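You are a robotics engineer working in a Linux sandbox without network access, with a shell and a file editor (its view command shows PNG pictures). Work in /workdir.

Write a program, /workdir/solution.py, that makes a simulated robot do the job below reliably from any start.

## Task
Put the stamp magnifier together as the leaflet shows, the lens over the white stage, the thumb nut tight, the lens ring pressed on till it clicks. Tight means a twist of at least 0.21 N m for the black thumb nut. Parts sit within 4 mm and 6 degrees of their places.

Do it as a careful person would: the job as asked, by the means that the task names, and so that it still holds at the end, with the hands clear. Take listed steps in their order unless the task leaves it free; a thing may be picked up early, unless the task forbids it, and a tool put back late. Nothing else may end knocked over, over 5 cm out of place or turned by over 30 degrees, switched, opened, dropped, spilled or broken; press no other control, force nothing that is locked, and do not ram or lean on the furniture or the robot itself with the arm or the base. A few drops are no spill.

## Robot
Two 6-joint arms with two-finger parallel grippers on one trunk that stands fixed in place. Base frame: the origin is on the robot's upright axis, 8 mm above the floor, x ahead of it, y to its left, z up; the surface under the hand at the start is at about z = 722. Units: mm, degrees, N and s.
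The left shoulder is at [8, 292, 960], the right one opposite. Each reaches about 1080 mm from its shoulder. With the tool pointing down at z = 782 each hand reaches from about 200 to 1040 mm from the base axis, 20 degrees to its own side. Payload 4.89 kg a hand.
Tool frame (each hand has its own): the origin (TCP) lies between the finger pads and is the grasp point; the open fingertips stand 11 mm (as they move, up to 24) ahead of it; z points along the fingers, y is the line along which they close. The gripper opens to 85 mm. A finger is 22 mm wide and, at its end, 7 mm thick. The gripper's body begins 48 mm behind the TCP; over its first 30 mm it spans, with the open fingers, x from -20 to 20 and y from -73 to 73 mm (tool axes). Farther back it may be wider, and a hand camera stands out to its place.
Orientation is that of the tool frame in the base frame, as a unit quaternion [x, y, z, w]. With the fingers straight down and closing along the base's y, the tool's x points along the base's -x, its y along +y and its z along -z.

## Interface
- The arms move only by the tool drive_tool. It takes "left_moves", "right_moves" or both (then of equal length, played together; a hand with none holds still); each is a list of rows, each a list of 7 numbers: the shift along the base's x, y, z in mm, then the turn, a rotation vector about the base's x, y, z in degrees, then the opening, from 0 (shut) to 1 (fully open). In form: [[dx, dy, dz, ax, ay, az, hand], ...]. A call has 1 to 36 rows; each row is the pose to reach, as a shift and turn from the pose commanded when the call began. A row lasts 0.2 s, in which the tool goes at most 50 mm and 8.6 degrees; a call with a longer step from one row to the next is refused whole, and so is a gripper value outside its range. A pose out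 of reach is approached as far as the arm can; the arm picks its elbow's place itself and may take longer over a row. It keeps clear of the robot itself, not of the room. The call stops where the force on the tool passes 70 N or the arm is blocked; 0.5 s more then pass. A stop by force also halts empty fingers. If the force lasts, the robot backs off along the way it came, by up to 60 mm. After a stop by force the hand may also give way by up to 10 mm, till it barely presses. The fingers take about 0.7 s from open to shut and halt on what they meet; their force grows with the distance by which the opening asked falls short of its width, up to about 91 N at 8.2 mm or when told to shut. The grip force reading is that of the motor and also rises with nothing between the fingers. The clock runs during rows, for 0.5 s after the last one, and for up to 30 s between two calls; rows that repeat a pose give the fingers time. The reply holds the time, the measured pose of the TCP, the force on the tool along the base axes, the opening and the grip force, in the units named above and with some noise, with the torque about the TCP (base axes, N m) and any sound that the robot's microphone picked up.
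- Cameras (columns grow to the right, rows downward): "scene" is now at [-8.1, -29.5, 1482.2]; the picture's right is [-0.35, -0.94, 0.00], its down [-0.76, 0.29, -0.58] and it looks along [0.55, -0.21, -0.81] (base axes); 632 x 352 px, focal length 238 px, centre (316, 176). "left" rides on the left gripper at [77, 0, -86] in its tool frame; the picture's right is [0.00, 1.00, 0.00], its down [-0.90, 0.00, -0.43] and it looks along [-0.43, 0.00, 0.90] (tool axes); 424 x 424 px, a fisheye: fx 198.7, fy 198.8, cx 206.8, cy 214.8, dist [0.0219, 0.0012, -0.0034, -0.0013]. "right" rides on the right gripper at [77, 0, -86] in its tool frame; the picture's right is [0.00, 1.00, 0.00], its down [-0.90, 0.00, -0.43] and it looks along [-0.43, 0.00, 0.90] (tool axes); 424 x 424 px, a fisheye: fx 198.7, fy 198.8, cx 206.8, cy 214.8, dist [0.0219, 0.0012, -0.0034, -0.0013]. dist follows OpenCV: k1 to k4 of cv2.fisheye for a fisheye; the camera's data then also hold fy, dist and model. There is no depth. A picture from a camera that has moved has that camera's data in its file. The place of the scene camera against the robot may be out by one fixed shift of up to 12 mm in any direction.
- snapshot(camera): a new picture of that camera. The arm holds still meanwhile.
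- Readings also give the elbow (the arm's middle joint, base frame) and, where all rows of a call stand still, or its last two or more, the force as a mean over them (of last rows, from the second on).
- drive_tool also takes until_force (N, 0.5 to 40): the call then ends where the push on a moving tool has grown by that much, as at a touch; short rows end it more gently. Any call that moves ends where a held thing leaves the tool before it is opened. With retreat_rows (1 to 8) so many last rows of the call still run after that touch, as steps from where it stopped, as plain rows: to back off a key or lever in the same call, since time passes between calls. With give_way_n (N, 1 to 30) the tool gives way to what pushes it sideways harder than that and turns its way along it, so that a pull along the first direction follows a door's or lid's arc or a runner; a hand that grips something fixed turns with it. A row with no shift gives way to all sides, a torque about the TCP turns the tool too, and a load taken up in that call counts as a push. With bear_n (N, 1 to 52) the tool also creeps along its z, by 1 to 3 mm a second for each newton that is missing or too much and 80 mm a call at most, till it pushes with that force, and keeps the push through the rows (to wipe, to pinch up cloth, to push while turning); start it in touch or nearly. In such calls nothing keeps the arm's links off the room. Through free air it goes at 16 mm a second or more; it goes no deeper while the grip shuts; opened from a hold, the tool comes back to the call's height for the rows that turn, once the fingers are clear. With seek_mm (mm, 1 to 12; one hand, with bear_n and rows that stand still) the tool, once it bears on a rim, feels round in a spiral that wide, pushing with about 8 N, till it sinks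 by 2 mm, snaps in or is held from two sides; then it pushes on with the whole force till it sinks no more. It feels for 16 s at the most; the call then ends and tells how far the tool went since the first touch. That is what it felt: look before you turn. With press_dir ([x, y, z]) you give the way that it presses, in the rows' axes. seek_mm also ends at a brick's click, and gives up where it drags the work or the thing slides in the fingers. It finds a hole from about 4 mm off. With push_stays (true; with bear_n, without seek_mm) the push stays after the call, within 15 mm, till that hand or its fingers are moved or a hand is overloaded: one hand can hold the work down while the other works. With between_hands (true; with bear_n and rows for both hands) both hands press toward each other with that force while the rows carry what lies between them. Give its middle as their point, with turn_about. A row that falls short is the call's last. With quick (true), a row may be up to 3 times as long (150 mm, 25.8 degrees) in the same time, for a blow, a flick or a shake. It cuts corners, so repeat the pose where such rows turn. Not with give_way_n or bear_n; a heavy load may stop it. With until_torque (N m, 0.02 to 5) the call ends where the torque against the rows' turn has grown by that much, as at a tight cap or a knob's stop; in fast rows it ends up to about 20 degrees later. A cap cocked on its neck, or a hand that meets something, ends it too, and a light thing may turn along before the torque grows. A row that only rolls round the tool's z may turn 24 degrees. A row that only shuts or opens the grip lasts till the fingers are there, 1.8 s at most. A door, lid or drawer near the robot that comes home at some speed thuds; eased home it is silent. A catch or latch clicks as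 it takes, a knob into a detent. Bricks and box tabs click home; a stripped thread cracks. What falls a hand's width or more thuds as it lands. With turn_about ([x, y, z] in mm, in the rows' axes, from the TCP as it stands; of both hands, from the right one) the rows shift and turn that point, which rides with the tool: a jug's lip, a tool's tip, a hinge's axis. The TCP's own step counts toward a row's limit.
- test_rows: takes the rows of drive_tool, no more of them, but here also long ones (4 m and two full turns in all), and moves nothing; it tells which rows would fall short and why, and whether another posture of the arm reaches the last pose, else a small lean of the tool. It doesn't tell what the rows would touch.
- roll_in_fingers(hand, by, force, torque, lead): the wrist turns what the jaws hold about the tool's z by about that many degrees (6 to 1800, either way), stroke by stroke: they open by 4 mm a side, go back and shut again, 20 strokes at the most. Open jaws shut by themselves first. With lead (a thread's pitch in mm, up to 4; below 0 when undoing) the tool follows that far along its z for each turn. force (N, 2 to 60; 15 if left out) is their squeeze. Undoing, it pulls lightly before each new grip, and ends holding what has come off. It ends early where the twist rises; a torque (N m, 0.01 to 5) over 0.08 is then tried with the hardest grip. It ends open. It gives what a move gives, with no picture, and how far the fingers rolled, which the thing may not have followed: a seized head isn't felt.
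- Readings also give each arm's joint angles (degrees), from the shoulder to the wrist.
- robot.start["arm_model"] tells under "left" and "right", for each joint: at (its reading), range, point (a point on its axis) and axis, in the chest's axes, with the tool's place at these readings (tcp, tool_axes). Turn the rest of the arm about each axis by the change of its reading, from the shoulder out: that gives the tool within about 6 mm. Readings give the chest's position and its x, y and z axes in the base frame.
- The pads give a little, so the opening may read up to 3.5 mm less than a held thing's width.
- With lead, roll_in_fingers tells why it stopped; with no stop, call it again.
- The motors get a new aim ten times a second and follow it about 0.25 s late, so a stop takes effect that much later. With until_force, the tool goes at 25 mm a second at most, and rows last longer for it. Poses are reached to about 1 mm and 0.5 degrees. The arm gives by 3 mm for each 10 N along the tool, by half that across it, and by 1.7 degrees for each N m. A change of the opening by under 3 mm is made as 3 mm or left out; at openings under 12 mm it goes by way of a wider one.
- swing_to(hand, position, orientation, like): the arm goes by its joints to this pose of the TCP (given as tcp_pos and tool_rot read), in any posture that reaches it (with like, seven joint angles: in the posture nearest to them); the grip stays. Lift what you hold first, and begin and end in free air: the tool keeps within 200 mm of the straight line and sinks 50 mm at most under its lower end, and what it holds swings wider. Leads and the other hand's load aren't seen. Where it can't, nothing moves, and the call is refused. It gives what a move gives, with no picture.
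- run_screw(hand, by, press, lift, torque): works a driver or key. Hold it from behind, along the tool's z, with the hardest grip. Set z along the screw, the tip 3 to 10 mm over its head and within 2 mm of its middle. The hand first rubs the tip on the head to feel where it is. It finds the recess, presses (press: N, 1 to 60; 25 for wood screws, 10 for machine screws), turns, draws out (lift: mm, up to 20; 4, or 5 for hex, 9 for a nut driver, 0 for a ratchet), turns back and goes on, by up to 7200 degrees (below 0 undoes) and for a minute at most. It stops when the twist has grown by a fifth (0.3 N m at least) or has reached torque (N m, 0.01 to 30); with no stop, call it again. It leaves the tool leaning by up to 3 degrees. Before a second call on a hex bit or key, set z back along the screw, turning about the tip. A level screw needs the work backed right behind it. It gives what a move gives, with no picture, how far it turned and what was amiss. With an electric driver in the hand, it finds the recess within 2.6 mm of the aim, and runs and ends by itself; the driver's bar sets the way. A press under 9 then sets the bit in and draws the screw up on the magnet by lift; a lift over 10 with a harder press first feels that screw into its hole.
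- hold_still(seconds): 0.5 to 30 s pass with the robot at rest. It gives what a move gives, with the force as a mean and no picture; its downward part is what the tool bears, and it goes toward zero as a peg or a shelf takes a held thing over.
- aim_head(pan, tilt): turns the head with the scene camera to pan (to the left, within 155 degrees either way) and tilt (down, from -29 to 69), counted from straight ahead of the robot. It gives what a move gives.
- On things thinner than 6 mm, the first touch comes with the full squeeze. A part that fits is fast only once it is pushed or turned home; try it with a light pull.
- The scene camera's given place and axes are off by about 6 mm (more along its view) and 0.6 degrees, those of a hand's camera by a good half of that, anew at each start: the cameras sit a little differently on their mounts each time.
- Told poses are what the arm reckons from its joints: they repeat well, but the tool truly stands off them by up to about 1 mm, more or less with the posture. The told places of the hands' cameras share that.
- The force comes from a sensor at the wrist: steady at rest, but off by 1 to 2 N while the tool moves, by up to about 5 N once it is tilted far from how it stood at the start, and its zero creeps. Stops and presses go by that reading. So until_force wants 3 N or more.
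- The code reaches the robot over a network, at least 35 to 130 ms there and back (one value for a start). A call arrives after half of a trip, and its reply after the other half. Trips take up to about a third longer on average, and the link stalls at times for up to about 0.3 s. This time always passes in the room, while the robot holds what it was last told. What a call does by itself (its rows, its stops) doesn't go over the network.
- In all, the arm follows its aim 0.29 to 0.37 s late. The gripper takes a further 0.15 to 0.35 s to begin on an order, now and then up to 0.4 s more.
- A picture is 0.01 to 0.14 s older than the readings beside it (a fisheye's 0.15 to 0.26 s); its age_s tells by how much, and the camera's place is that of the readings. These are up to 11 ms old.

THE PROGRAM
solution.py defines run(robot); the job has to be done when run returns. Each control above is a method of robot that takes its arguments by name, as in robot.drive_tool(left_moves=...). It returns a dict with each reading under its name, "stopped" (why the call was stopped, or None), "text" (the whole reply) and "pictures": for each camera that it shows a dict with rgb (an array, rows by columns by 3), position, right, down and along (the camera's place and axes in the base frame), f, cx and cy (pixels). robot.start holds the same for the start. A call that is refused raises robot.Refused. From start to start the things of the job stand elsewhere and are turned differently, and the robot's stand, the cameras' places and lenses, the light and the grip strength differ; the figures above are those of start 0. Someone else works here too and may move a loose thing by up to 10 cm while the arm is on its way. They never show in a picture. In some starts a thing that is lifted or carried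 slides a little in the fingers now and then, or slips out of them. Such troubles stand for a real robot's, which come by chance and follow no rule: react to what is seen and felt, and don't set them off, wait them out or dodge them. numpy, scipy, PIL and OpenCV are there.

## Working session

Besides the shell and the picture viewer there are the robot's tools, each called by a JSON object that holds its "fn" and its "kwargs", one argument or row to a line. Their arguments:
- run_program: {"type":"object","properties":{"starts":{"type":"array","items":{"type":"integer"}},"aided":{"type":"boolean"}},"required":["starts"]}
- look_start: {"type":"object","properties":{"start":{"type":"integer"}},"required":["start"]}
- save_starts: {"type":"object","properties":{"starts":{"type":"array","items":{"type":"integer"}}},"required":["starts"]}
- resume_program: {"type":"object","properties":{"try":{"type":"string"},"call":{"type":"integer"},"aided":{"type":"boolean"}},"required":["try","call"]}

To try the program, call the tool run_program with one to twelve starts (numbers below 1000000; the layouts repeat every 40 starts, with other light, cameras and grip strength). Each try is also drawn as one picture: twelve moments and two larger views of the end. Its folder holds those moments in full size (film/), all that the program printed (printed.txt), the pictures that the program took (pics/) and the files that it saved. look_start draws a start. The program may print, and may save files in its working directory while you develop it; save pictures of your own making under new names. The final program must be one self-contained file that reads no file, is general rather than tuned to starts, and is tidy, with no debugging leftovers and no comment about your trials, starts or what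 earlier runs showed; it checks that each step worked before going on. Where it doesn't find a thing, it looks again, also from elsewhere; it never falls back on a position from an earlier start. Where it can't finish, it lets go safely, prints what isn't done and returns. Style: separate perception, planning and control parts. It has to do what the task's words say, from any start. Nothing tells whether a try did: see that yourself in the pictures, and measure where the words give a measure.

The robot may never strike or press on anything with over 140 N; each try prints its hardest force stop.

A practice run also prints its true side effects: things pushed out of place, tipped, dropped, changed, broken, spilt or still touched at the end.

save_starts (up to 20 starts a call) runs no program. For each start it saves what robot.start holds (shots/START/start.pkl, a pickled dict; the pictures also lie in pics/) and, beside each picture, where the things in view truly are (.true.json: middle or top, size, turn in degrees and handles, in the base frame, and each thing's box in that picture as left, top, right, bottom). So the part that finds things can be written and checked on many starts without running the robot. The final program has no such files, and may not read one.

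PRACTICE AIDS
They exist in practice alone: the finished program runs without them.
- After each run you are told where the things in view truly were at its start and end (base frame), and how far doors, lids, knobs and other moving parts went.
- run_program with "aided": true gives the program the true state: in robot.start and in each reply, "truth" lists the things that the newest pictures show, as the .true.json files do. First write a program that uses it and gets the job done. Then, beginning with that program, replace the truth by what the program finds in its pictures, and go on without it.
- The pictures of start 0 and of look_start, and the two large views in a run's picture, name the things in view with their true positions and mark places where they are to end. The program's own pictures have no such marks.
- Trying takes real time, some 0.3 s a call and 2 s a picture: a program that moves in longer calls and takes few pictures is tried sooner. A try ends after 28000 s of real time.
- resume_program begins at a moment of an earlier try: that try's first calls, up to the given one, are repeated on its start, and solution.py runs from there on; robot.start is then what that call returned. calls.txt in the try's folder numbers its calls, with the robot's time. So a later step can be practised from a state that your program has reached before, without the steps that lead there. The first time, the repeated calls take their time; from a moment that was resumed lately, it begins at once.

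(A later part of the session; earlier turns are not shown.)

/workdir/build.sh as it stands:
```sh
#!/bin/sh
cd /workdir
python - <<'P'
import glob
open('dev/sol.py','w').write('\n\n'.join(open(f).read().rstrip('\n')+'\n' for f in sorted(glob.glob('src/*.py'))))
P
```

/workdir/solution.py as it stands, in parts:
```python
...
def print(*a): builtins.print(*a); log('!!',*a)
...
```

View /workdir/runs/024_start26/film.png

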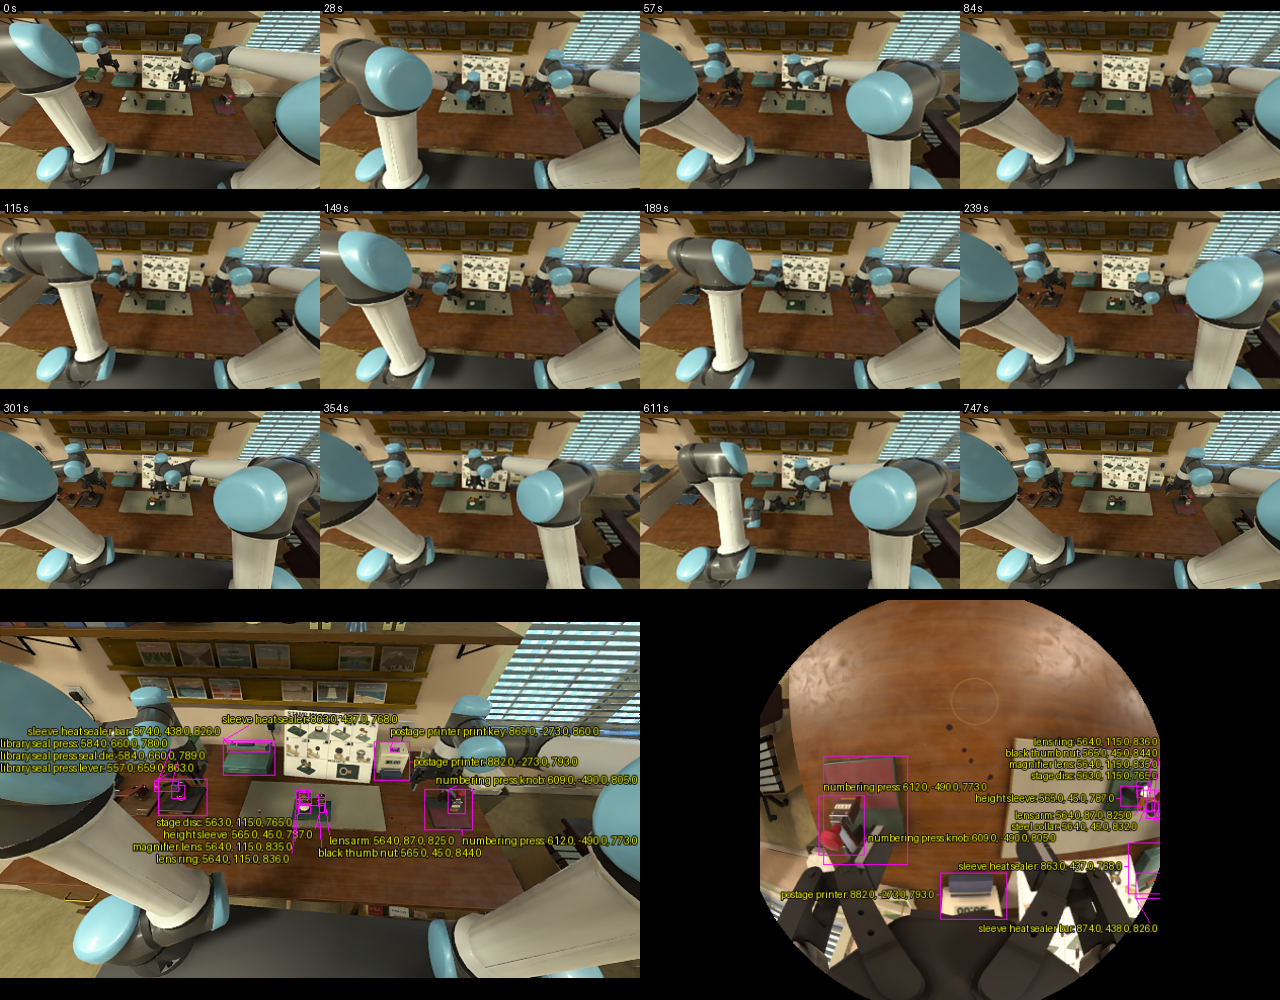

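```bash
cd /workdir; ./build.sh; cp dev/sol.py solution.py; python3 -c "import solution"; (python3 -m pyflakes solution.py 2>/dev/null || true); awk 'length>100' solution.py; grep -nE "open\(|pickle|truth|start [0-9]|run 0|TODO|debug" solution.py; grep -n "print(" solution.py; wc -l solution.py; sed -n '/@contextlib.contextmanager/,/def press/p' solution.py; sed -n '/def steadying_poses/,/def fitting_pose/p' solution.py
python3 - <<'E'
import ast,re,collections
s=open('/workdir/solution.py').read(); t=ast.parse(s)
names=[n.name for n in ast.walk(t) if isinstance(n,(ast.FunctionDef,ast.ClassDef))]+[x.id for n in t.body if isinstance(n,ast.Assign) for g in n.targets for x in ast.walk(g) if isinstance(x,ast.Name)]
print([n for n in set(names) if len(re.findall(r'\b'+n+r'\b',s))<2])
E
```

```text
1852:            print(f"Setback: {trouble}")
1859:                print(f"Setback: {trouble}")
1873:                print(f"Not done: take the {hand.side} hand clear ({trouble})")
1886:            print("The magnifier is assembled: the nut is tight and the ring has clicked.")
1888:            print("Not done:", ", ".join([f"fit the {part.name}" for part in self.loose] + undone))
1893 solution.py
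    @contextlib.contextmanager
    def base_held(self):
        """Have the idle hand hold the base down meanwhile, if it reaches a corner of it."""
        hand = next(hand for hand in self.hands.values() if hand is not self.active)
        tools = self.planner.steadying_poses(hand.side, PROBE_OPENING, self.active.pose)
        if not tools:
            yield
            return
        tool = tools[self.retries % len(tools)]
        before = tool @ shift(z=-3 * STAND_OFF)
        hand.asked = PROBE_OPENING
        hand.travel(before)
        try:
            hand.move(shift(z=10) @ tool, pace=15.0)
            if not hand.feel(shift(z=-6) @ tool) or hand.pose[2, 3] > tool[2, 3] + 5:
                raise Setback("the fingers don't come down on the base")
            hand.push(4)
            yield
        finally:
            hand.push(-14)
            hand.move(before, pace=15.0)

    def run_nut_down(self, hand, start, end):
        """Turn the nut between two tool poses. Returns whether it stood the torque twice."""
        torque, stood = NUT_TORQUES[min(self.retries, 2)], 0
        for _ in range(7):
            seated = stood or start[2, 3] < end[2, 3] + 3.5
            met = hand.screw(240 if seated else 1800, 60 if seated else 35, torque, NUT_LEAD)
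            stood = stood + 1 if met else 0
            if stood == 2 or hand.pose[2, 3] < end[2, 3] - 3.5:
                break
        return stood == 2

    def tighten(self):
        """Run the nut down, and see that it is tight and sits on the collar."""
        nut = self.kit.nut
        opening = 2 * nut.radius + RELEASE
        held = inverse(tool_pose((0, 0, fingertip(2 * nut.radius))))
        hand, end = self.use_first(lambda side: self.planner.fitting_pose(side, nut, held, opening),
                                   POST_SIDE)
        start = shift(*self.things[nut].centre - nut.centre(nut.home)) @ end
        hand.asked = opening
        hand.travel(shift(z=STAND_OFF) @ start)
        if hand.feel(start, pace=5.0, force=7.0):
            raise Setback("the fingers met something on their way to the thumb nut")
        hand.settle(start)
        with self.base_held():
            tight = self.run_nut_down(hand, start, end)
        hand.rise(40)
        found = self.inspect_home(nut)
        self.things[nut] = found or self.things[nut]
        if not (tight and found) or found.pose[2, 3] > nut.home[2, 3] + 3.5:
            raise Setback("the thumb nut doesn't come tight on the collar")

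    def press(self):
    def steadying_poses(self, side, opening, rolling):
        """Slanted tool poses with the fingertips on a corner of the base plate.

        They keep clear of the other hand, which rolls about its axis in the given pose.
        """
        sign, tools = SIDES[side], []
        swept = Tube(0, SWEEP_RADIUS, rolling[2, 3] + 35, 900, *rolling[:2, 3])
        for splay, end in itertools.product((25, 0), (-1, 1)):
            corner = (self.kit.plate.high - [16, 13, 0]) * [end, sign, 1]
            tool = (shift(*corner) @ turn(z=sign * (90 - end * splay)) @ turn(y=55)
                    @ tool_pose((-PAD_HALF_WIDTH, 0, fingertip(opening))))
            way = shift(z=10) @ tool, tool @ shift(z=-3 * STAND_OFF)
            if all(self.reaches(side, pose, 30) and min(self.clearances(side, pose, opening)) > 5
                   and swept.distance(carry(pose, hand_skin(opening))).min() > 15 for pose in way):
                tools.append(tool)
        return tools

    def fitting_pose(self, side, part, held, opening):
[]
```

{"fn": "run_program", "kwargs": {
  "starts": [41,47,48,74,58,53,54,50,51,65,73,77]
}}

```text
start 41: the program ran to its end; ended at 984 s after 370 calls; force stops 0; side effects: none; picture: runs/025_start41/film.png
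truly, at the start (base frame, mm): stage disc middle [779.0, 192.0, 760.0], turned 169.0 degrees; height sleeve middle [820.0, 352.0, 781.0], turned -11.0 degrees; lens arm middle [926.0, 114.0, 763.0], turned -80.0 degrees; steel collar middle [776.0, -267.0, 744.0], turned 76.0 degrees; magnifier lens middle [861.0, -201.0, 760.0], turned -74.0 degrees; black thumb nut middle [755.0, -138.0, 760.0], turned 79.0 degrees; lens ring middle [890.0, -17.0, 761.0], turned -84.0 degrees; magnifier base middle [795.0, 61.0, 806.0], turned -102.0 degrees; magnifier board middle [836.0, 52.0, 753.0], turned -102.0 degrees; numbering press knob middle [704.0, -508.0, 815.0], turned to -0.0 degrees (shut 0.0, open 18.0); library seal press lever middle [918.0, 622.0, 873.0], turned to -0.0 degrees (shut 0.0, open 26.0)
truly, at the end (base frame, mm): stage disc middle [801.0, 89.0, 773.0], turned 123.0 degrees; height sleeve middle [787.0, 22.0, 795.0], turned -49.0 degrees; lens arm middle [796.0, 62.0, 832.0], turned -102.0 degrees; steel collar middle [787.0, 23.0, 838.0], turned 28.0 degrees; magnifier lens middle [801.0, 90.0, 842.0], turned -45.0 degrees; black thumb nut middle [787.0, 23.0, 850.0], turned 134.0 degrees; lens ring middle [801.0, 90.0, 842.0], turned -88.0 degrees; library seal press lever middle [918.0, 622.0, 873.0], turned to -0.0 degrees (shut 0.0, open 26.0); numbering press knob middle [704.0, -508.0, 815.0], turned to -0.0 degrees (shut 0.0, open 18.0); library seal press seal die middle [944.0, 617.0, 799.0], slid to -0.0 (shut 0.0, open 16.0); library seal press middle [944.0, 617.0, 790.0], turned -102.0 degrees; numbering press middle [708.0, -509.0, 783.0], turned -102.0 degrees; postage printer print key middle [1008.0, -356.0, 870.0], slid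 to -0.0 (shut 0.0, open 3.0); sleeve heat sealer bar middle [1175.0, 334.0, 836.0], turned to -0.0 degrees (shut 0.0, open 24.0); coin counting bank zero key middle [1162.0, 628.0, 820.0], slid to -0.0 (shut 0.0, open 3.0); postage printer middle [1020.0, -359.0, 802.0], turned -102.0 degrees
truly, parts that move: numbering press knob turns from 0 (shut) to 18 (open) degrees: -0 at the start, -0 to -0 on the way, -0 at the end; library seal press lever turns from 0 (shut) to 26 (open) degrees: -0 at the start, -0 to -0 on the way, -0 at the end; postage printer print key slides from 0 (shut) to 3 (open) mm: -0 at the start, -0 to -0 on the way, -0 at the end; desk right top drawer slides from 0 (shut) to 360 (open) mm: 63.7 at the start, 63.7 to 63.7 on the way, 63.7 at the end; sleeve heat sealer bar turns from 0 (shut) to 24 (open) degrees: -0 at the start, -0 to -0 on the way, -0 at the end; library seal press seal die slides from 0 (shut) to 16 (open) mm: -0 at the start, -0 to -0 on the way, -0 at the end; coin counting bank zero key slides from 0 (shut) to 3 (open) mm: -0 at the start, -0 to -0 on the way, -0 at the end; hole punch lever turns from 0 (shut) to 20 (open) degrees: -0 at the start, -0 to -0 on the way, -0 at the end
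Setback: the thumb nut doesn't come tight on the collar
The magnifier is assembled: the nut is tight and the ring has clicked.

start 47: the program ran to its end; ended at 934 s after 336 calls; force stops 0; side effects: none; picture: runs/025_start47/film.png
truly, at the start (base frame, mm): stage disc middle [670.0, 167.0, 750.0], turned -64.0 degrees; height sleeve middle [740.0, 326.0, 758.0], turned -23.0 degrees; lens arm middle [811.0, 168.0, 752.0], turned 97.0 degrees; steel collar middle [761.0, -271.0, 747.0], turned -24.0 degrees; magnifier lens middle [776.0, 65.0, 749.0], turned -139.0 degrees; black thumb nut middle [618.0, -194.0, 750.0], turned -43.0 degrees; lens ring middle [699.0, -187.0, 751.0], turned -99.0 degrees; magnifier base middle [673.0, 33.0, 794.0], turned -99.0 degrees; library seal press lever middle [767.0, 600.0, 863.0], turned to -0.0 degrees (shut 0.0, open 26.0); postage printer print key middle [905.0, -373.0, 860.0], slid to -0.0 (shut 0.0, open 3.0); numbering press knob middle [610.0, -540.0, 805.0], turned to -0.0 degrees (shut 0.0, open 18.0); magnifier board middle [714.0, 26.0, 743.0], turned -99.0 degrees; library seal press seal die middle [794.0, 596.0, 789.0], slid to -0.0 (shut 0.0, open 16.0); numbering press middle [613.0, -540.0, 773.0], turned -99.0 degrees; magnifier leaflet middle [957.0, -77.0, 863.0], turned -104.0 degrees; postage printer middle [918.0, -375.0, 792.0], turned -99.0 degrees
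truly, at the end (base frame, mm): stage disc middle [678.0, 62.0, 763.0], turned -65.0 degrees; height sleeve middle [667.0, -4.0, 784.0], turned -69.0 degrees; lens arm middle [673.0, 35.0, 820.0], turned -100.0 degrees; steel collar middle [666.0, -4.0, 827.0], turned -55.0 degrees; magnifier lens middle [678.0, 62.0, 830.0], turned -137.0 degrees; black thumb nut middle [667.0, -4.0, 838.0], turned -69.0 degrees; lens ring middle [678.0, 62.0, 831.0], turned -145.0 degrees; library seal press lever middle [767.0, 600.0, 863.0], turned to -0.0 degrees (shut 0.0, open 26.0); numbering press knob middle [610.0, -540.0, 805.0], turned to -0.0 degrees (shut 0.0, open 18.0); library seal press middle [794.0, 596.0, 780.0], turned -99.0 degrees; numbering press middle [613.0, -540.0, 773.0], turned -99.0 degrees; postage printer print key middle [905.0, -373.0, 860.0], slid to -0.0 (shut 0.0, open 3.0); sleeve heat sealer bar middle [1038.0, 325.0, 826.0], turned to -0.0 degrees (shut 0.0, open 24.0); sleeve heat sealer middle [1028.0, 326.0, 768.0], turned -99.0 degrees; postage printer middle [918.0, -375.0, 792.0], turned -99.0 degrees; hole punch lever middle [801.0, 787.0, 805.0], turned to -0.0 degrees (shut 0.0, open 20.0)
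truly, parts that move: library seal press lever turns from 0 (shut) to 26 (open) degrees: -0 at the start, -0 to -0 on the way, -0 at the end; postage printer print key slides from 0 (shut) to 3 (open) mm: -0 at the start, -0 to -0 on the way, -0 at the end; numbering press knob turns from 0 (shut) to 18 (open) degrees: -0 at the start, -0 to -0 on the way, -0 at the end; library seal press seal die slides from 0 (shut) to 16 (open) mm: -0 at the start, -0 to -0 on the way, -0 at the end; desk right top drawer slides from 0 (shut) to 360 (open) mm: 0 at the start, 0 to 0 on the way, 0 at the end; sleeve heat sealer bar turns from 0 (shut) to 24 (open) degrees: -0 at the start, -0 to -0 on the way, -0 at the end; coin counting bank zero key slides from 0 (shut) to 3 (open) mm: -0 at the start, -0 to -0 on the way, -0 at the end; hole punch lever turns from 0 (shut) to 20 (open) degrees: -0 at the start, -0 to -0 on the way, -0 at the end
Setback: the stage disc slipped out of the fingers
The magnifier is assembled: the nut is tight and the ring has clicked.

start 48: the program ran to its end; ended at 615 s after 227 calls; force stops 0; side effects: none; picture: runs/025_start48/film.png
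truly, at the start (base frame, mm): stage disc middle [802.0, 274.0, 751.0], turned -179.0 degrees; height sleeve middle [697.0, 181.0, 773.0], turned 46.0 degrees; lens arm middle [843.0, 154.0, 754.0], turned -103.0 degrees; steel collar middle [616.0, -103.0, 735.0], turned 90.0 degrees; magnifier lens middle [831.0, -182.0, 751.0], turned 63.0 degrees; black thumb nut middle [639.0, -226.0, 751.0], turned 33.0 degrees; lens ring middle [768.0, -259.0, 752.0], turned 71.0 degrees; magnifier base middle [733.0, 0.0, 797.0], turned -103.0 degrees; magnifier board middle [775.0, -10.0, 744.0], turned -103.0 degrees; library seal press lever middle [873.0, 558.0, 863.0], turned to -0.0 degrees (shut 0.0, open 26.0); postage printer print key middle [934.0, -423.0, 861.0], slid to -0.0 (shut 0.0, open 3.0); numbering press knob middle [626.0, -566.0, 806.0], turned to -0.0 degrees (shut 0.0, open 18.0)
truly, at the end (base frame, mm): stage disc middle [740.0, 30.0, 765.0], turned 135.0 degrees; height sleeve middle [723.0, -38.0, 786.0], turned 1.0 degrees; lens arm middle [734.0, 3.0, 824.0], turned -104.0 degrees; steel collar middle [723.0, -37.0, 831.0], turned 44.0 degrees; magnifier lens middle [740.0, 30.0, 834.0], turned 18.0 degrees; black thumb nut middle [723.0, -37.0, 842.0], turned 125.0 degrees; lens ring middle [741.0, 30.0, 835.0], turned 25.0 degrees; library seal press lever middle [873.0, 558.0, 863.0], turned to -0.0 degrees (shut 0.0, open 26.0); numbering press knob middle [626.0, -566.0, 806.0], turned to -0.0 degrees (shut 0.0, open 18.0); library seal press middle [900.0, 552.0, 781.0], turned -103.0 degrees; numbering press middle [630.0, -566.0, 774.0], turned -103.0 degrees; postage printer print key middle [934.0, -423.0, 861.0], slid to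 -0.0 (shut 0.0, open 3.0); sleeve heat sealer bar middle [1122.0, 262.0, 827.0], turned to -0.0 degrees (shut 0.0, open 24.0); postage printer middle [946.0, -426.0, 793.0], turned -103.0 degrees; sleeve heat sealer middle [1111.0, 265.0, 769.0], turned -103.0 degrees; desk right top drawer middle [476.0, -359.0, 577.0], slid to 0.0 (shut 0.0, open 360.0)
truly, parts that move: library seal press lever turns from 0 (shut) to 26 (open) degrees: -0 at the start, -0 to -0 on the way, -0 at the end; postage printer print key slides from 0 (shut) to 3 (open) mm: -0 at the start, -0 to -0 on the way, -0 at the end; numbering press knob turns from 0 (shut) to 18 (open) degrees: -0 at the start, -0 to -0 on the way, -0 at the end; desk right top drawer slides from 0 (shut) to 360 (open) mm: 0 at the start, 0 to 0 on the way, 0 at the end; sleeve heat sealer bar turns from 0 (shut) to 24 (open) degrees: -0 at the start, -0 to -0 on the way, -0 at the end; library seal press seal die slides from 0 (shut) to 16 (open) mm: -0 at the start, -0 to -0 on the way, -0 at the end; coin counting bank zero key slides from 0 (shut) to 3 (open) mm: -0 at the start, -0 to -0 on the way, -0 at the end; hole punch lever turns from 0 (shut) to 20 (open) degrees: -0 at the start, -0 to -0 on the way, -0 at the end
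The magnifier is assembled: the nut is tight and the ring has clicked.

start 74: the program ran to its end; ended at 842 s after 329 calls; force stops 0; side effects: none; picture: runs/025_start74/film.png
truly, at the start (base frame, mm): stage disc middle [500.0, 457.0, 754.0], turned -94.0 degrees; height sleeve middle [760.0, 411.0, 743.0], turned 97.0 degrees; lens arm middle [619.0, 363.0, 756.0], turned 42.0 degrees; steel collar middle [687.0, -119.0, 743.0], turned -52.0 degrees; magnifier lens middle [705.0, 135.0, 753.0], turned -104.0 degrees; black thumb nut middle [614.0, -133.0, 740.0], turned -161.0 degrees; lens ring middle [695.0, 242.0, 755.0], turned 25.0 degrees; library seal press lever middle [543.0, 747.0, 866.0], turned to -0.0 degrees (shut 0.0, open 26.0); magnifier base middle [590.0, 174.0, 799.0], turned -85.0 degrees; magnifier board middle [632.0, 178.0, 747.0], turned -85.0 degrees; library seal press seal die middle [570.0, 750.0, 792.0], slid to -0.0 (shut 0.0, open 16.0); library seal press middle [570.0, 750.0, 783.0], turned -85.0 degrees; magnifier leaflet middle [886.0, 141.0, 866.0], turned -82.0 degrees; sleeve heat sealer bar middle [874.0, 547.0, 830.0], turned to -0.0 degrees (shut 0.0, open 24.0)
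truly, at the end (base frame, mm): stage disc middle [587.0, 205.0, 767.0], turned -139.0 degrees; height sleeve middle [593.0, 137.0, 788.0], turned 96.0 degrees; lens arm middle [590.0, 177.0, 825.0], turned -85.0 degrees; steel collar middle [593.0, 137.0, 831.0], turned -76.0 degrees; magnifier lens middle [588.0, 204.0, 835.0], turned -148.0 degrees; black thumb nut middle [593.0, 137.0, 843.0], turned 60.0 degrees; lens ring middle [588.0, 204.0, 835.0], turned -5.0 degrees; library seal press lever middle [543.0, 747.0, 866.0], turned to -0.0 degrees (shut 0.0, open 26.0); numbering press knob middle [669.0, -396.0, 808.0], turned to -0.0 degrees (shut 0.0, open 18.0); library seal press seal die middle [570.0, 750.0, 792.0], slid to -0.0 (shut 0.0, open 16.0); library seal press middle [570.0, 750.0, 783.0], turned -85.0 degrees; numbering press middle [673.0, -395.0, 776.0], turned -85.0 degrees; postage printer print key middle [915.0, -162.0, 864.0], slid to -0.0 (shut 0.0, open 3.0); sleeve heat sealer bar middle [874.0, 547.0, 830.0], turned to -0.0 degrees (shut 0.0, open 24.0); coin counting bank zero key middle [775.0, 824.0, 813.0], slid to -0.0 (shut 0.0, open 3.0); postage printer middle [928.0, -161.0, 796.0], turned -85.0 degrees
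truly, parts that move: library seal press lever turns from 0 (shut) to 26 (open) degrees: -0 at the start, -0 to -0 on the way, -0 at the end; library seal press seal die slides from 0 (shut) to 16 (open) mm: -0 at the start, -0 to -0 on the way, -0 at the end; sleeve heat sealer bar turns from 0 (shut) to 24 (open) degrees: -0 at the start, -0 to -0 on the way, -0 at the end; numbering press knob turns from 0 (shut) to 18 (open) degrees: -0 at the start, -0 to -0 on the way, -0 at the end; postage printer print key slides from 0 (shut) to 3 (open) mm: -0 at the start, -0 to -0 on the way, -0 at the end; desk right top drawer slides from 0 (shut) to 360 (open) mm: 46.5 at the start, 46.5 to 46.5 on the way, 46.5 at the end; coin counting bank zero key slides from 0 (shut) to 3 (open) mm: -0 at the start, -0 to -0 on the way, -0 at the end
The magnifier is assembled: the nut is tight and the ring has clicked.

start 58: the program ran to its end; ended at 677 s after 249 calls; force stops 0; side effects: none; picture: runs/025_start58/film.png
truly, at the start (base frame, mm): stage disc middle [572.0, 156.0, 743.0], turned -23.0 degrees; height sleeve middle [487.0, 317.0, 750.0], turned -92.0 degrees; lens arm middle [652.0, 125.0, 745.0], turned -89.0 degrees; steel collar middle [492.0, 137.0, 740.0], turned 38.0 degrees; magnifier lens middle [683.0, -80.0, 742.0], turned -139.0 degrees; black thumb nut middle [448.0, -280.0, 730.0], turned -12.0 degrees; lens ring middle [698.0, -189.0, 743.0], turned 81.0 degrees; sleeve heat sealer bar middle [872.0, 369.0, 819.0], turned to -0.0 degrees (shut 0.0, open 24.0); sleeve heat sealer middle [861.0, 369.0, 761.0], turned -89.0 degrees; postage printer print key middle [865.0, -341.0, 853.0], slid to -0.0 (shut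 0.0, open 3.0); picture postcard middle [1006.0, 452.0, 1031.0], turned -89.0 degrees; sleeve heat sealer plug middle [1019.0, 273.0, 853.0], turned -89.0 degrees; numbering press knob middle [604.0, -557.0, 798.0], turned to -0.0 degrees (shut 0.0, open 18.0); library seal press lever middle [557.0, 592.0, 855.0], turned to -0.0 degrees (shut 0.0, open 26.0); picture postcard middle [1014.0, 123.0, 1031.0], turned -89.0 degrees; picture postcard middle [1012.0, 212.0, 1166.0], turned -89.0 degrees
truly, at the end (base frame, mm): stage disc middle [562.0, 46.0, 756.0], turned -69.0 degrees; height sleeve middle [564.0, -20.0, 776.0], turned -137.0 degrees; lens arm middle [563.0, 20.0, 813.0], turned -89.0 degrees; steel collar middle [564.0, -19.0, 819.0], turned -7.0 degrees; magnifier lens middle [562.0, 47.0, 823.0], turned 175.0 degrees; black thumb nut middle [564.0, -20.0, 831.0], turned -126.0 degrees; lens ring middle [563.0, 47.0, 823.0], turned 6.0 degrees; library seal press lever middle [557.0, 592.0, 855.0], turned to -0.0 degrees (shut 0.0, open 26.0); numbering press knob middle [604.0, -557.0, 798.0], turned to -0.0 degrees (shut 0.0, open 18.0); library seal press seal die middle [584.0, 593.0, 781.0], slid to -0.0 (shut 0.0, open 16.0); library seal press middle [584.0, 593.0, 773.0], turned -89.0 degrees; numbering press middle [607.0, -557.0, 766.0], turned -89.0 degrees; postage printer print key middle [865.0, -341.0, 853.0], slid to -0.0 (shut 0.0, open 3.0); sleeve heat sealer bar middle [872.0, 369.0, 819.0], turned to -0.0 degrees (shut 0.0, open 24.0); postage printer middle [877.0, -341.0, 785.0], turned -89.0 degrees; sleeve heat sealer middle [861.0, 369.0, 761.0], turned -89.0 degrees
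truly, parts that move: sleeve heat sealer bar turns from 0 (shut) to 24 (open) degrees: -0 at the start, -0 to -0 on the way, -0 at the end; postage printer print key slides from 0 (shut) to 3 (open) mm: -0 at the start, -0 to -0 on the way, -0 at the end; numbering press knob turns from 0 (shut) to 18 (open) degrees: -0 at the start, -0 to -0 on the way, -0 at the end; library seal press lever turns from 0 (shut) to 26 (open) degrees: -0 at the start, -0 to -0 on the way, -0 at the end; library seal press seal die slides from 0 (shut) to 16 (open) mm: -0 at the start, -0 to -0 on the way, -0 at the end; coin counting bank zero key slides from 0 (shut) to 3 (open) mm: -0 at the start, -0 to -0 on the way, -0 at the end; desk right top drawer slides from 0 (shut) to 360 (open) mm: 0 at the start, 0 to 0 on the way, 0 at the end
The magnifier is assembled: the nut is tight and the ring has clicked.

start 53: the program ran to its end; ended at 830 s after 303 calls; force stops 0; side effects: none; picture: runs/025_start53/film.png
truly, at the start (base frame, mm): stage disc middle [725.0, 221.0, 757.0], turned -135.0 degrees; height sleeve middle [710.0, 143.0, 782.0], turned 0.0 degrees; lens arm middle [806.0, -36.0, 763.0], turned 86.0 degrees; steel collar middle [622.0, 40.0, 758.0], turned 108.0 degrees; magnifier lens middle [672.0, -216.0, 760.0], turned -123.0 degrees; black thumb nut middle [581.0, -371.0, 761.0], turned 135.0 degrees; lens ring middle [707.0, -337.0, 762.0], turned -44.0 degrees; postage printer print key middle [901.0, -488.0, 870.0], slid to -0.0 (shut 0.0, open 3.0); numbering press knob middle [607.0, -657.0, 815.0], turned to -0.0 degrees (shut 0.0, open 18.0); numbering press middle [611.0, -658.0, 783.0], turned -98.0 degrees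; magnifier base middle [661.0, -84.0, 807.0], turned -98.0 degrees; postage printer middle [913.0, -489.0, 802.0], turned -98.0 degrees; magnifier board middle [704.0, -90.0, 753.0], turned -98.0 degrees; library seal press lever middle [751.0, 484.0, 872.0], turned to -0.0 degrees (shut 0.0, open 26.0); magnifier leaflet middle [958.0, -165.0, 872.0], turned -93.0 degrees
truly, at the end (base frame, mm): stage disc middle [665.0, -54.0, 774.0], turned 153.0 degrees; height sleeve middle [655.0, -124.0, 796.0], turned -45.0 degrees; lens arm middle [661.0, -82.0, 834.0], turned -99.0 degrees; steel collar middle [654.0, -123.0, 841.0], turned 57.0 degrees; magnifier lens middle [664.0, -53.0, 845.0], turned -123.0 degrees; black thumb nut middle [655.0, -123.0, 853.0], turned -139.0 degrees; lens ring middle [665.0, -53.0, 845.0], turned -87.0 degrees; library seal press lever middle [751.0, 484.0, 872.0], turned to -0.0 degrees (shut 0.0, open 26.0); numbering press knob middle [607.0, -657.0, 815.0], turned to -0.0 degrees (shut 0.0, open 18.0); library seal press seal die middle [778.0, 480.0, 798.0], slid to -0.0 (shut 0.0, open 16.0); library seal press middle [778.0, 480.0, 790.0], turned -98.0 degrees; numbering press middle [611.0, -658.0, 783.0], turned -98.0 degrees; postage printer print key middle [901.0, -488.0, 870.0], slid to -0.0 (shut 0.0, open 3.0); sleeve heat sealer bar middle [1025.0, 212.0, 836.0], turned to -0.0 degrees (shut 0.0, open 24.0); postage printer middle [913.0, -489.0, 802.0], turned -98.0 degrees; sleeve heat sealer middle [1015.0, 213.0, 778.0], turned -98.0 degrees
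truly, parts that move: postage printer print key slides from 0 (shut) to 3 (open) mm: -0 at the start, -0 to -0 on the way, -0 at the end; numbering press knob turns from 0 (shut) to 18 (open) degrees: -0 at the start, -0 to -0 on the way, -0 at the end; library seal press lever turns from 0 (shut) to 26 (open) degrees: -0 at the start, -0 to -0 on the way, -0 at the end; desk right top drawer slides from 0 (shut) to 360 (open) mm: 61.2 at the start, 61.2 to 61.2 on the way, 61.2 at the end; sleeve heat sealer bar turns from 0 (shut) to 24 (open) degrees: -0 at the start, -0 to -0 on the way, -0 at the end; library seal press seal die slides from 0 (shut) to 16 (open) mm: -0 at the start, -0 to -0 on the way, -0 at the end; coin counting bank zero key slides from 0 (shut) to 3 (open) mm: -0 at the start, -0 to -0 on the way, -0 at the end; hole punch lever turns from 0 (shut) to 20 (open) degrees: -0 at the start, -0 to -0 on the way, -0 at the end
Setback: the lens arm slipped out of the fingers
Setback: the lens arm slipped out of the fingers
Setback: the lens arm has turned in the fingers
The magnifier is assembled: the nut is tight and the ring has clicked.

start 54: the program ran to its end; ended at 664 s after 240 calls; force stops 0; side effects: none; picture: runs/025_start54/film.png
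truly, at the start (base frame, mm): stage disc middle [575.0, 445.0, 756.0], turned -120.0 degrees; height sleeve middle [485.0, 500.0, 745.0], turned -167.0 degrees; lens arm middle [650.0, 371.0, 758.0], turned -166.0 degrees; steel collar middle [737.0, -112.0, 753.0], turned -149.0 degrees; magnifier lens middle [714.0, 77.0, 756.0], turned -128.0 degrees; black thumb nut middle [551.0, -88.0, 756.0], turned 130.0 degrees; lens ring middle [669.0, -36.0, 757.0], turned -110.0 degrees; magnifier base middle [584.0, 166.0, 803.0], turned -83.0 degrees; magnifier board middle [628.0, 172.0, 749.0], turned -83.0 degrees; library seal press lever middle [523.0, 738.0, 868.0], turned to -0.0 degrees (shut 0.0, open 26.0); postage printer print key middle [922.0, -160.0, 865.0], slid to -0.0 (shut 0.0, open 3.0); magnifier leaflet middle [904.0, 176.0, 868.0], turned -81.0 degrees; sleeve heat sealer bar middle [859.0, 547.0, 831.0], turned to -0.0 degrees (shut 0.0, open 24.0); library seal press seal die middle [549.0, 741.0, 794.0], slid to -0.0 (shut 0.0, open 16.0)
truly, at the end (base frame, mm): stage disc middle [581.0, 197.0, 770.0], turned -166.0 degrees; height sleeve middle [589.0, 127.0, 792.0], turned 101.0 degrees; lens arm middle [584.0, 169.0, 830.0], turned -83.0 degrees; steel collar middle [588.0, 127.0, 837.0], turned 165.0 degrees; magnifier lens middle [581.0, 197.0, 840.0], turned -172.0 degrees; black thumb nut middle [589.0, 127.0, 849.0], turned 10.0 degrees; lens ring middle [581.0, 198.0, 841.0], turned -155.0 degrees; library seal press lever middle [523.0, 738.0, 868.0], turned to -0.0 degrees (shut 0.0, open 26.0); numbering press knob middle [683.0, -401.0, 810.0], turned to -0.0 degrees (shut 0.0, open 18.0); library seal press seal die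 middle [549.0, 741.0, 794.0], slid to -0.0 (shut 0.0, open 16.0); library seal press middle [549.0, 741.0, 785.0], turned -83.0 degrees; numbering press middle [686.0, -400.0, 778.0], turned -83.0 degrees; postage printer print key middle [922.0, -160.0, 865.0], slid to -0.0 (shut 0.0, open 3.0); sleeve heat sealer bar middle [859.0, 547.0, 831.0], turned to -0.0 degrees (shut 0.0, open 24.0); postage printer middle [934.0, -159.0, 797.0], turned -83.0 degrees; sleeve heat sealer middle [848.0, 546.0, 773.0], turned -83.0 degrees
truly, parts that move: library seal press lever turns from 0 (shut) to 26 (open) degrees: -0 at the start, -0 to -0 on the way, -0 at the end; postage printer print key slides from 0 (shut) to 3 (open) mm: -0 at the start, -0 to -0 on the way, -0 at the end; sleeve heat sealer bar turns from 0 (shut) to 24 (open) degrees: -0 at the start, -0 to -0 on the way, -0 at the end; library seal press seal die slides from 0 (shut) to 16 (open) mm: -0 at the start, -0 to -0 on the way, -0 at the end; numbering press knob turns from 0 (shut) to 18 (open) degrees: -0 at the start, -0 to -0 on the way, -0 at the end; desk right top drawer slides from 0 (shut) to 360 (open) mm: 0 at the start, 0 to 0 on the way, 0 at the end; coin counting bank zero key slides from 0 (shut) to 3 (open) mm: -0 at the start, -0 to -0 on the way, -0 at the end; hole punch lever turns from 0 (shut) to 20 (open) degrees: -0 at the start, -0 to -0 on the way, -0 at the end
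The magnifier is assembled: the nut is tight and the ring has clicked.

start 50: the program ran to its end; ended at 650 s after 245 calls; force stops 0; side effects: none; picture: runs/025_start50/film.png
truly, at the start (base frame, mm): stage disc middle [715.0, 184.0, 758.0], turned 133.0 degrees; height sleeve middle [686.0, 51.0, 780.0], turned -98.0 degrees; lens arm middle [851.0, 22.0, 760.0], turned 107.0 degrees; steel collar middle [683.0, -259.0, 741.0], turned 140.0 degrees; magnifier lens middle [871.0, -140.0, 757.0], turned 42.0 degrees; black thumb nut middle [692.0, -349.0, 744.0], turned 156.0 degrees; lens ring middle [900.0, -214.0, 759.0], turned -88.0 degrees; library seal press lever middle [614.0, 444.0, 869.0], turned to -0.0 degrees (shut 0.0, open 26.0); library seal press seal die middle [640.0, 450.0, 795.0], slid to -0.0 (shut 0.0, open 16.0); magnifier base middle [746.0, -116.0, 805.0], turned -76.0 degrees; library seal press middle [640.0, 450.0, 787.0], turned -76.0 degrees; magnifier board middle [789.0, -105.0, 750.0], turned -76.0 degrees; sleeve heat sealer bar middle [971.0, 296.0, 833.0], turned to -0.0 degrees (shut 0.0, open 24.0)
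truly, at the end (base frame, mm): stage disc middle [740.0, -86.0, 771.0], turned 89.0 degrees; height sleeve middle [756.0, -155.0, 793.0], turned 170.0 degrees; lens arm middle [746.0, -114.0, 832.0], turned -77.0 degrees; steel collar middle [755.0, -154.0, 839.0], turned 94.0 degrees; magnifier lens middle [740.0, -86.0, 842.0], turned -3.0 degrees; black thumb nut middle [756.0, -155.0, 851.0], turned -83.0 degrees; lens ring middle [740.0, -86.0, 843.0], turned -133.0 degrees; library seal press lever middle [614.0, 444.0, 869.0], turned to -0.0 degrees (shut 0.0, open 26.0); numbering press knob middle [915.0, -666.0, 812.0], turned to -0.0 degrees (shut 0.0, open 18.0); library seal press seal die middle [640.0, 450.0, 795.0], slid to -0.0 (shut 0.0, open 16.0); library seal press middle [640.0, 450.0, 787.0], turned -76.0 degrees; numbering press middle [918.0, -666.0, 780.0], turned -76.0 degrees; postage printer print key middle [1122.0, -398.0, 867.0], slid to -0.0 (shut 0.0, open 3.0); sleeve heat sealer bar middle [971.0, 296.0, 833.0], turned to -0.0 degrees (shut 0.0, open 24.0); coin counting bank zero key middle [831.0, 555.0, 817.0], slid to -0.0 (shut 0.0, open 3.0); sleeve heat sealer middle [960.0, 294.0, 775.0], turned -76.0 degrees
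truly, parts that move: library seal press lever turns from 0 (shut) to 26 (open) degrees: -0 at the start, -0 to -0 on the way, -0 at the end; library seal press seal die slides from 0 (shut) to 16 (open) mm: -0 at the start, -0 to -0 on the way, -0 at the end; sleeve heat sealer bar turns from 0 (shut) to 24 (open) degrees: -0 at the start, -0 to -0 on the way, -0 at the end; numbering press knob turns from 0 (shut) to 18 (open) degrees: -0 at the start, -0 to -0 on the way, -0 at the end; desk right top drawer slides from 0 (shut) to 360 (open) mm: 0 at the start, 0 to 0 on the way, 0 at the end; coin counting bank zero key slides from 0 (shut) to 3 (open) mm: -0 at the start, -0 to -0 on the way, -0 at the end; postage printer print key slides from 0 (shut) to 3 (open) mm: -0 at the start, -0 to -0 on the way, -0 at the end; hole punch lever turns from 0 (shut) to 20 (open) degrees: -0 at the start, -0 to -0 on the way, -0 at the end
The magnifier is assembled: the nut is tight and the ring has clicked.

start 51: the program ran to its end; ended at 722 s after 275 calls; force stops 0; side effects: none; picture: runs/025_start51/film.png
truly, at the start (base frame, mm): stage disc middle [799.0, 181.0, 745.0], turned -65.0 degrees; height sleeve middle [924.0, 222.0, 767.0], turned -4.0 degrees; lens arm middle [930.0, 45.0, 747.0], turned -108.0 degrees; steel collar middle [897.0, -273.0, 742.0], turned 137.0 degrees; magnifier lens middle [933.0, -185.0, 745.0], turned 89.0 degrees; black thumb nut middle [755.0, -203.0, 745.0], turned -81.0 degrees; lens ring middle [839.0, -187.0, 746.0], turned 146.0 degrees
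truly, at the end (base frame, mm): stage disc middle [835.0, 58.0, 759.0], turned -110.0 degrees; height sleeve middle [822.0, -10.0, 780.0], turned -46.0 degrees; lens arm middle [830.0, 31.0, 818.0], turned -102.0 degrees; steel collar middle [821.0, -10.0, 825.0], turned 92.0 degrees; magnifier lens middle [835.0, 58.0, 829.0], turned 88.0 degrees; black thumb nut middle [821.0, -10.0, 837.0], turned 56.0 degrees; lens ring middle [835.0, 59.0, 829.0], turned 146.0 degrees; library seal press lever middle [948.0, 591.0, 857.0], turned to -0.0 degrees (shut 0.0, open 26.0); numbering press knob middle [744.0, -541.0, 799.0], turned to -0.0 degrees (shut 0.0, open 18.0); library seal press seal die middle [975.0, 585.0, 783.0], slid to -0.0 (shut 0.0, open 16.0); library seal press middle [975.0, 585.0, 774.0], turned -101.0 degrees; numbering press middle [748.0, -542.0, 767.0], turned -101.0 degrees; sleeve heat sealer bar middle [1208.0, 305.0, 821.0], turned to -0.0 degrees (shut 0.0, open 24.0); coin counting bank zero key middle [1192.0, 598.0, 804.0], slid to -0.0 (shut 0.0, open 3.0); postage printer middle [1058.0, -390.0, 787.0], turned -101.0 degrees; sleeve heat sealer middle [1197.0, 307.0, 762.0], turned -101.0 degrees
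truly, parts that move: numbering press knob turns from 0 (shut) to 18 (open) degrees: -0 at the start, -0 to -0 on the way, -0 at the end; postage printer print key slides from 0 (shut) to 3 (open) mm: -0 at the start, -0 to -0 on the way, -0 at the end; desk right top drawer slides from 0 (shut) to 360 (open) mm: 0 at the start, 0 to 0 on the way, 0 at the end; library seal press lever turns from 0 (shut) to 26 (open) degrees: -0 at the start, -0 to -0 on the way, -0 at the end; library seal press seal die slides from 0 (shut) to 16 (open) mm: -0 at the start, -0 to -0 on the way, -0 at the end; sleeve heat sealer bar turns from 0 (shut) to 24 (open) degrees: -0 at the start, -0 to -0 on the way, -0 at the end; hole punch lever turns from 0 (shut) to 20 (open) degrees: -0 at the start, -0 to -0 on the way, -0 at the end; coin counting bank zero key slides from 0 (shut) to 3 (open) mm: -0 at the start, -0 to -0 on the way, -0 at the end
The magnifier is assembled: the nut is tight and the ring has clicked.

start 65: the program ran to its end; ended at 620 s after 251 calls; force stops 0; side effects: none; picture: runs/025_start65/film.png
truly, at the start (base frame, mm): stage disc middle [484.0, 216.0, 741.0], turned -58.0 degrees; height sleeve middle [578.0, 233.0, 768.0], turned -58.0 degrees; lens arm middle [648.0, 117.0, 749.0], turned -90.0 degrees; steel collar middle [592.0, -251.0, 744.0], turned -67.0 degrees; magnifier lens middle [722.0, -276.0, 746.0], turned -4.0 degrees; black thumb nut middle [488.0, -287.0, 736.0], turned -154.0 degrees; lens ring middle [713.0, -95.0, 747.0], turned -107.0 degrees; magnifier base middle [577.0, -60.0, 793.0], turned -90.0 degrees; magnifier board middle [620.0, -59.0, 739.0], turned -90.0 degrees; postage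 printer print key middle [873.0, -423.0, 856.0], slid to -0.0 (shut 0.0, open 3.0); magnifier leaflet middle [893.0, -96.0, 858.0], turned -93.0 degrees; library seal press lever middle [581.0, 515.0, 858.0], turned to -0.0 degrees (shut 0.0, open 26.0); postage printer middle [885.0, -423.0, 788.0], turned -90.0 degrees; library seal press seal die middle [609.0, 516.0, 785.0], slid to -0.0 (shut 0.0, open 16.0); picture postcard middle [1032.0, -292.0, 1034.0], turned -90.0 degrees; picture postcard middle [1031.0, -122.0, 1034.0], turned -90.0 degrees
truly, at the end (base frame, mm): stage disc middle [576.0, -29.0, 760.0], turned -102.0 degrees; height sleeve middle [576.0, -99.0, 782.0], turned -104.0 degrees; lens arm middle [576.0, -57.0, 820.0], turned -91.0 degrees; steel collar middle [575.0, -99.0, 827.0], turned -114.0 degrees; magnifier lens middle [577.0, -29.0, 830.0], turned -50.0 degrees; black thumb nut middle [576.0, -99.0, 838.0], turned 48.0 degrees; lens ring middle [577.0, -29.0, 831.0], turned -152.0 degrees; library seal press lever middle [581.0, 515.0, 858.0], turned to -0.0 degrees (shut 0.0, open 26.0); numbering press knob middle [608.0, -634.0, 801.0], turned to -0.0 degrees (shut 0.0, open 18.0); library seal press seal die middle [609.0, 516.0, 785.0], slid to -0.0 (shut 0.0, open 16.0); library seal press middle [609.0, 516.0, 776.0], turned -90.0 degrees; numbering press middle [611.0, -634.0, 769.0], turned -90.0 degrees; postage printer print key middle [873.0, -423.0, 856.0], slid to -0.0 (shut 0.0, open 3.0); sleeve heat sealer bar middle [893.0, 287.0, 822.0], turned to -0.0 degrees (shut 0.0, open 24.0); sleeve heat sealer middle [882.0, 287.0, 764.0], turned -90.0 degrees; postage printer middle [885.0, -423.0, 788.0], turned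 -90.0 degrees
truly, parts that move: postage printer print key slides from 0 (shut) to 3 (open) mm: -0 at the start, -0 to -0 on the way, -0 at the end; library seal press lever turns from 0 (shut) to 26 (open) degrees: -0 at the start, -0 to -0 on the way, -0 at the end; library seal press seal die slides from 0 (shut) to 16 (open) mm: -0 at the start, -0 to -0 on the way, -0 at the end; numbering press knob turns from 0 (shut) to 18 (open) degrees: -0 at the start, -0 to -0 on the way, -0 at the end; desk right top drawer slides from 0 (shut) to 360 (open) mm: 0 at the start, 0 to 0 on the way, 0 at the end; sleeve heat sealer bar turns from 0 (shut) to 24 (open) degrees: -0 at the start, -0 to -0 on the way, -0 at the end; coin counting bank zero key slides from 0 (shut) to 3 (open) mm: -0 at the start, -0 to -0 on the way, -0 at the end; hole punch lever turns from 0 (shut) to 20 (open) degrees: -0 at the start, -0 to -0 on the way, -0 at the end
The magnifier is assembled: the nut is tight and the ring has clicked.

start 73: the program ran to its end; ended at 630 s after 245 calls; force stops 0; side effects: none; picture: runs/025_start73/film.png
truly, at the start (base frame, mm): stage disc middle [519.0, 413.0, 759.0], turned -53.0 degrees; height sleeve middle [632.0, 572.0, 780.0], turned 179.0 degrees; lens arm middle [668.0, 484.0, 761.0], turned -173.0 degrees; steel collar middle [662.0, 139.0, 756.0], turned 46.0 degrees; magnifier lens middle [737.0, 193.0, 758.0], turned -58.0 degrees; black thumb nut middle [608.0, 57.0, 759.0], turned -102.0 degrees; lens ring middle [712.0, 51.0, 760.0], turned -44.0 degrees; library seal press lever middle [478.0, 839.0, 871.0], turned to -0.0 degrees (shut 0.0, open 26.0); library seal press seal die middle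 [505.0, 846.0, 798.0], slid to -0.0 (shut 0.0, open 16.0); magnifier base middle [616.0, 281.0, 804.0], turned -76.0 degrees; numbering press knob middle [786.0, -269.0, 814.0], turned to -0.0 degrees (shut 0.0, open 18.0); library seal press middle [505.0, 846.0, 789.0], turned -76.0 degrees; magnifier board middle [657.0, 291.0, 752.0], turned -76.0 degrees
truly, at the end (base frame, mm): stage disc middle [608.0, 310.0, 772.0], turned -98.0 degrees; height sleeve middle [626.0, 244.0, 793.0], turned 134.0 degrees; lens arm middle [616.0, 283.0, 830.0], turned -76.0 degrees; steel collar middle [625.0, 244.0, 837.0], turned 0.0 degrees; magnifier lens middle [609.0, 310.0, 840.0], turned -43.0 degrees; black thumb nut middle [626.0, 244.0, 848.0], turned 149.0 degrees; lens ring middle [609.0, 310.0, 841.0], turned -29.0 degrees; numbering press knob middle [786.0, -269.0, 814.0], turned to -0.0 degrees (shut 0.0, open 18.0); library seal press middle [505.0, 846.0, 789.0], turned -76.0 degrees; numbering press middle [790.0, -269.0, 782.0], turned -76.0 degrees; postage printer print key middle [991.0, 0.0, 869.0], slid to -0.0 (shut 0.0, open 3.0); sleeve heat sealer bar middle [837.0, 694.0, 835.0], turned to -0.0 degrees (shut 0.0, open 24.0); coin counting bank zero key middle [695.0, 952.0, 819.0], slid to -0.0 (shut 0.0, open 3.0); postage printer middle [1003.0, 4.0, 801.0], turned -76.0 degrees; sleeve heat sealer middle [826.0, 691.0, 777.0], turned -76.0 degrees; desk right top drawer middle [509.0, -169.0, 586.0], slid to 48.6 (shut 0.0, open 360.0)
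truly, parts that move: library seal press lever turns from 0 (shut) to 26 (open) degrees: -0 at the start, -0 to -0 on the way, -0 at the end; library seal press seal die slides from 0 (shut) to 16 (open) mm: -0 at the start, -0 to -0 on the way, -0 at the end; numbering press knob turns from 0 (shut) to 18 (open) degrees: -0 at the start, -0 to -0 on the way, -0 at the end; desk right top drawer slides from 0 (shut) to 360 (open) mm: 48.6 at the start, 48.6 to 48.6 on the way, 48.6 at the end; sleeve heat sealer bar turns from 0 (shut) to 24 (open) degrees: -0 at the start, -0 to -0 on the way, -0 at the end; coin counting bank zero key slides from 0 (shut) to 3 (open) mm: -0 at the start, -0 to -0 on the way, -0 at the end; postage printer print key slides from 0 (shut) to 3 (open) mm: -0 at the start, -0 to -0 on the way, -0 at the end
The magnifier is assembled: the nut is tight and the ring has clicked.

start 77: the program ran to its end; ended at 894 s after 369 calls; force stops 0; side effects: none; picture: runs/025_start77/film.png
truly, at the start (base frame, mm): stage disc middle [604.0, 99.0, 741.0], turned -27.0 degrees; height sleeve middle [801.0, 62.0, 762.0], turned 82.0 degrees; lens arm middle [708.0, 0.0, 743.0], turned -101.0 degrees; steel collar middle [558.0, -314.0, 738.0], turned 35.0 degrees; magnifier lens middle [729.0, -143.0, 740.0], turned -48.0 degrees; black thumb nut middle [447.0, -338.0, 728.0], turned 33.0 degrees; lens ring middle [713.0, -227.0, 742.0], turned 34.0 degrees; magnifier base middle [608.0, -153.0, 785.0], turned -101.0 degrees; magnifier board middle [649.0, -161.0, 734.0], turned -101.0 degrees; magnifier leaflet middle [884.0, -259.0, 854.0], turned -101.0 degrees; postage printer print key middle [827.0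, -567.0, 851.0], slid to -0.0 (shut 0.0, open 3.0); library seal press lever middle [722.0, 411.0, 854.0], turned to -0.0 degrees (shut 0.0, open 26.0); postage printer middle [839.0, -569.0, 783.0], turned -101.0 degrees; picture postcard middle [1008.0, -469.0, 1030.0], turned -101.0 degrees; picture postcard middle [1040.0, -302.0, 1030.0], turned -101.0 degrees
truly, at the end (base frame, mm): stage disc middle [614.0, -125.0, 754.0], turned -26.0 degrees; height sleeve middle [601.0, -190.0, 775.0], turned 37.0 degrees; lens arm middle [609.0, -151.0, 811.0], turned -101.0 degrees; steel collar middle [601.0, -190.0, 818.0], turned -12.0 degrees; magnifier lens middle [614.0, -125.0, 821.0], turned -92.0 degrees; black thumb nut middle [601.0, -190.0, 829.0], turned 116.0 degrees; lens ring middle [615.0, -124.0, 822.0], turned -12.0 degrees; library seal press lever middle [722.0, 411.0, 854.0], turned to -0.0 degrees (shut 0.0, open 26.0); numbering press knob middle [526.0, -723.0, 796.0], turned to -0.0 degrees (shut 0.0, open 18.0); library seal press seal die middle [749.0, 405.0, 780.0], slid to -0.0 (shut 0.0, open 16.0); library seal press middle [749.0, 405.0, 771.0], turned -101.0 degrees; numbering press middle [530.0, -724.0, 764.0], turned -101.0 degrees; postage printer print key middle [827.0, -567.0, 851.0], slid to -0.0 (shut 0.0, open 3.0); sleeve heat sealer bar middle [984.0, 126.0, 817.0], turned to -0.0 degrees (shut 0.0, open 24.0); postage printer middle [839.0, -569.0, 783.0], turned -101.0 degrees; sleeve heat sealer middle [973.0, 128.0, 759.0], turned -101.0 degrees
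truly, parts that move: postage printer print key slides from 0 (shut) to 3 (open) mm: -0 at the start, -0 to -0 on the way, -0 at the end; library seal press lever turns from 0 (shut) to 26 (open) degrees: -0 at the start, -0 to -0 on the way, -0 at the end; numbering press knob turns from 0 (shut) to 18 (open) degrees: -0 at the start, -0 to -0 on the way, -0 at the end; desk right top drawer slides from 0 (shut) to 360 (open) mm: 0 at the start, 0 to 0 on the way, 0 at the end; sleeve heat sealer bar turns from 0 (shut) to 24 (open) degrees: -0 at the start, -0 to -0 on the way, -0 at the end; library seal press seal die slides from 0 (shut) to 16 (open) mm: -0 at the start, -0 to -0 on the way, -0 at the end; coin counting bank zero key slides from 0 (shut) to 3 (open) mm: -0 at the start, -0 to -0 on the way, -0 at the end; hole punch lever turns from 0 (shut) to 20 (open) degrees: -0 at the start, -0 to -0 on the way, -0 at the end
Setback: the stage disc slipped out of the fingers
Setback: the lens arm slipped out of the fingers
Setback: the black thumb nut slipped out of the fingers
The magnifier is assembled: the nut is tight and the ring has clicked.
```

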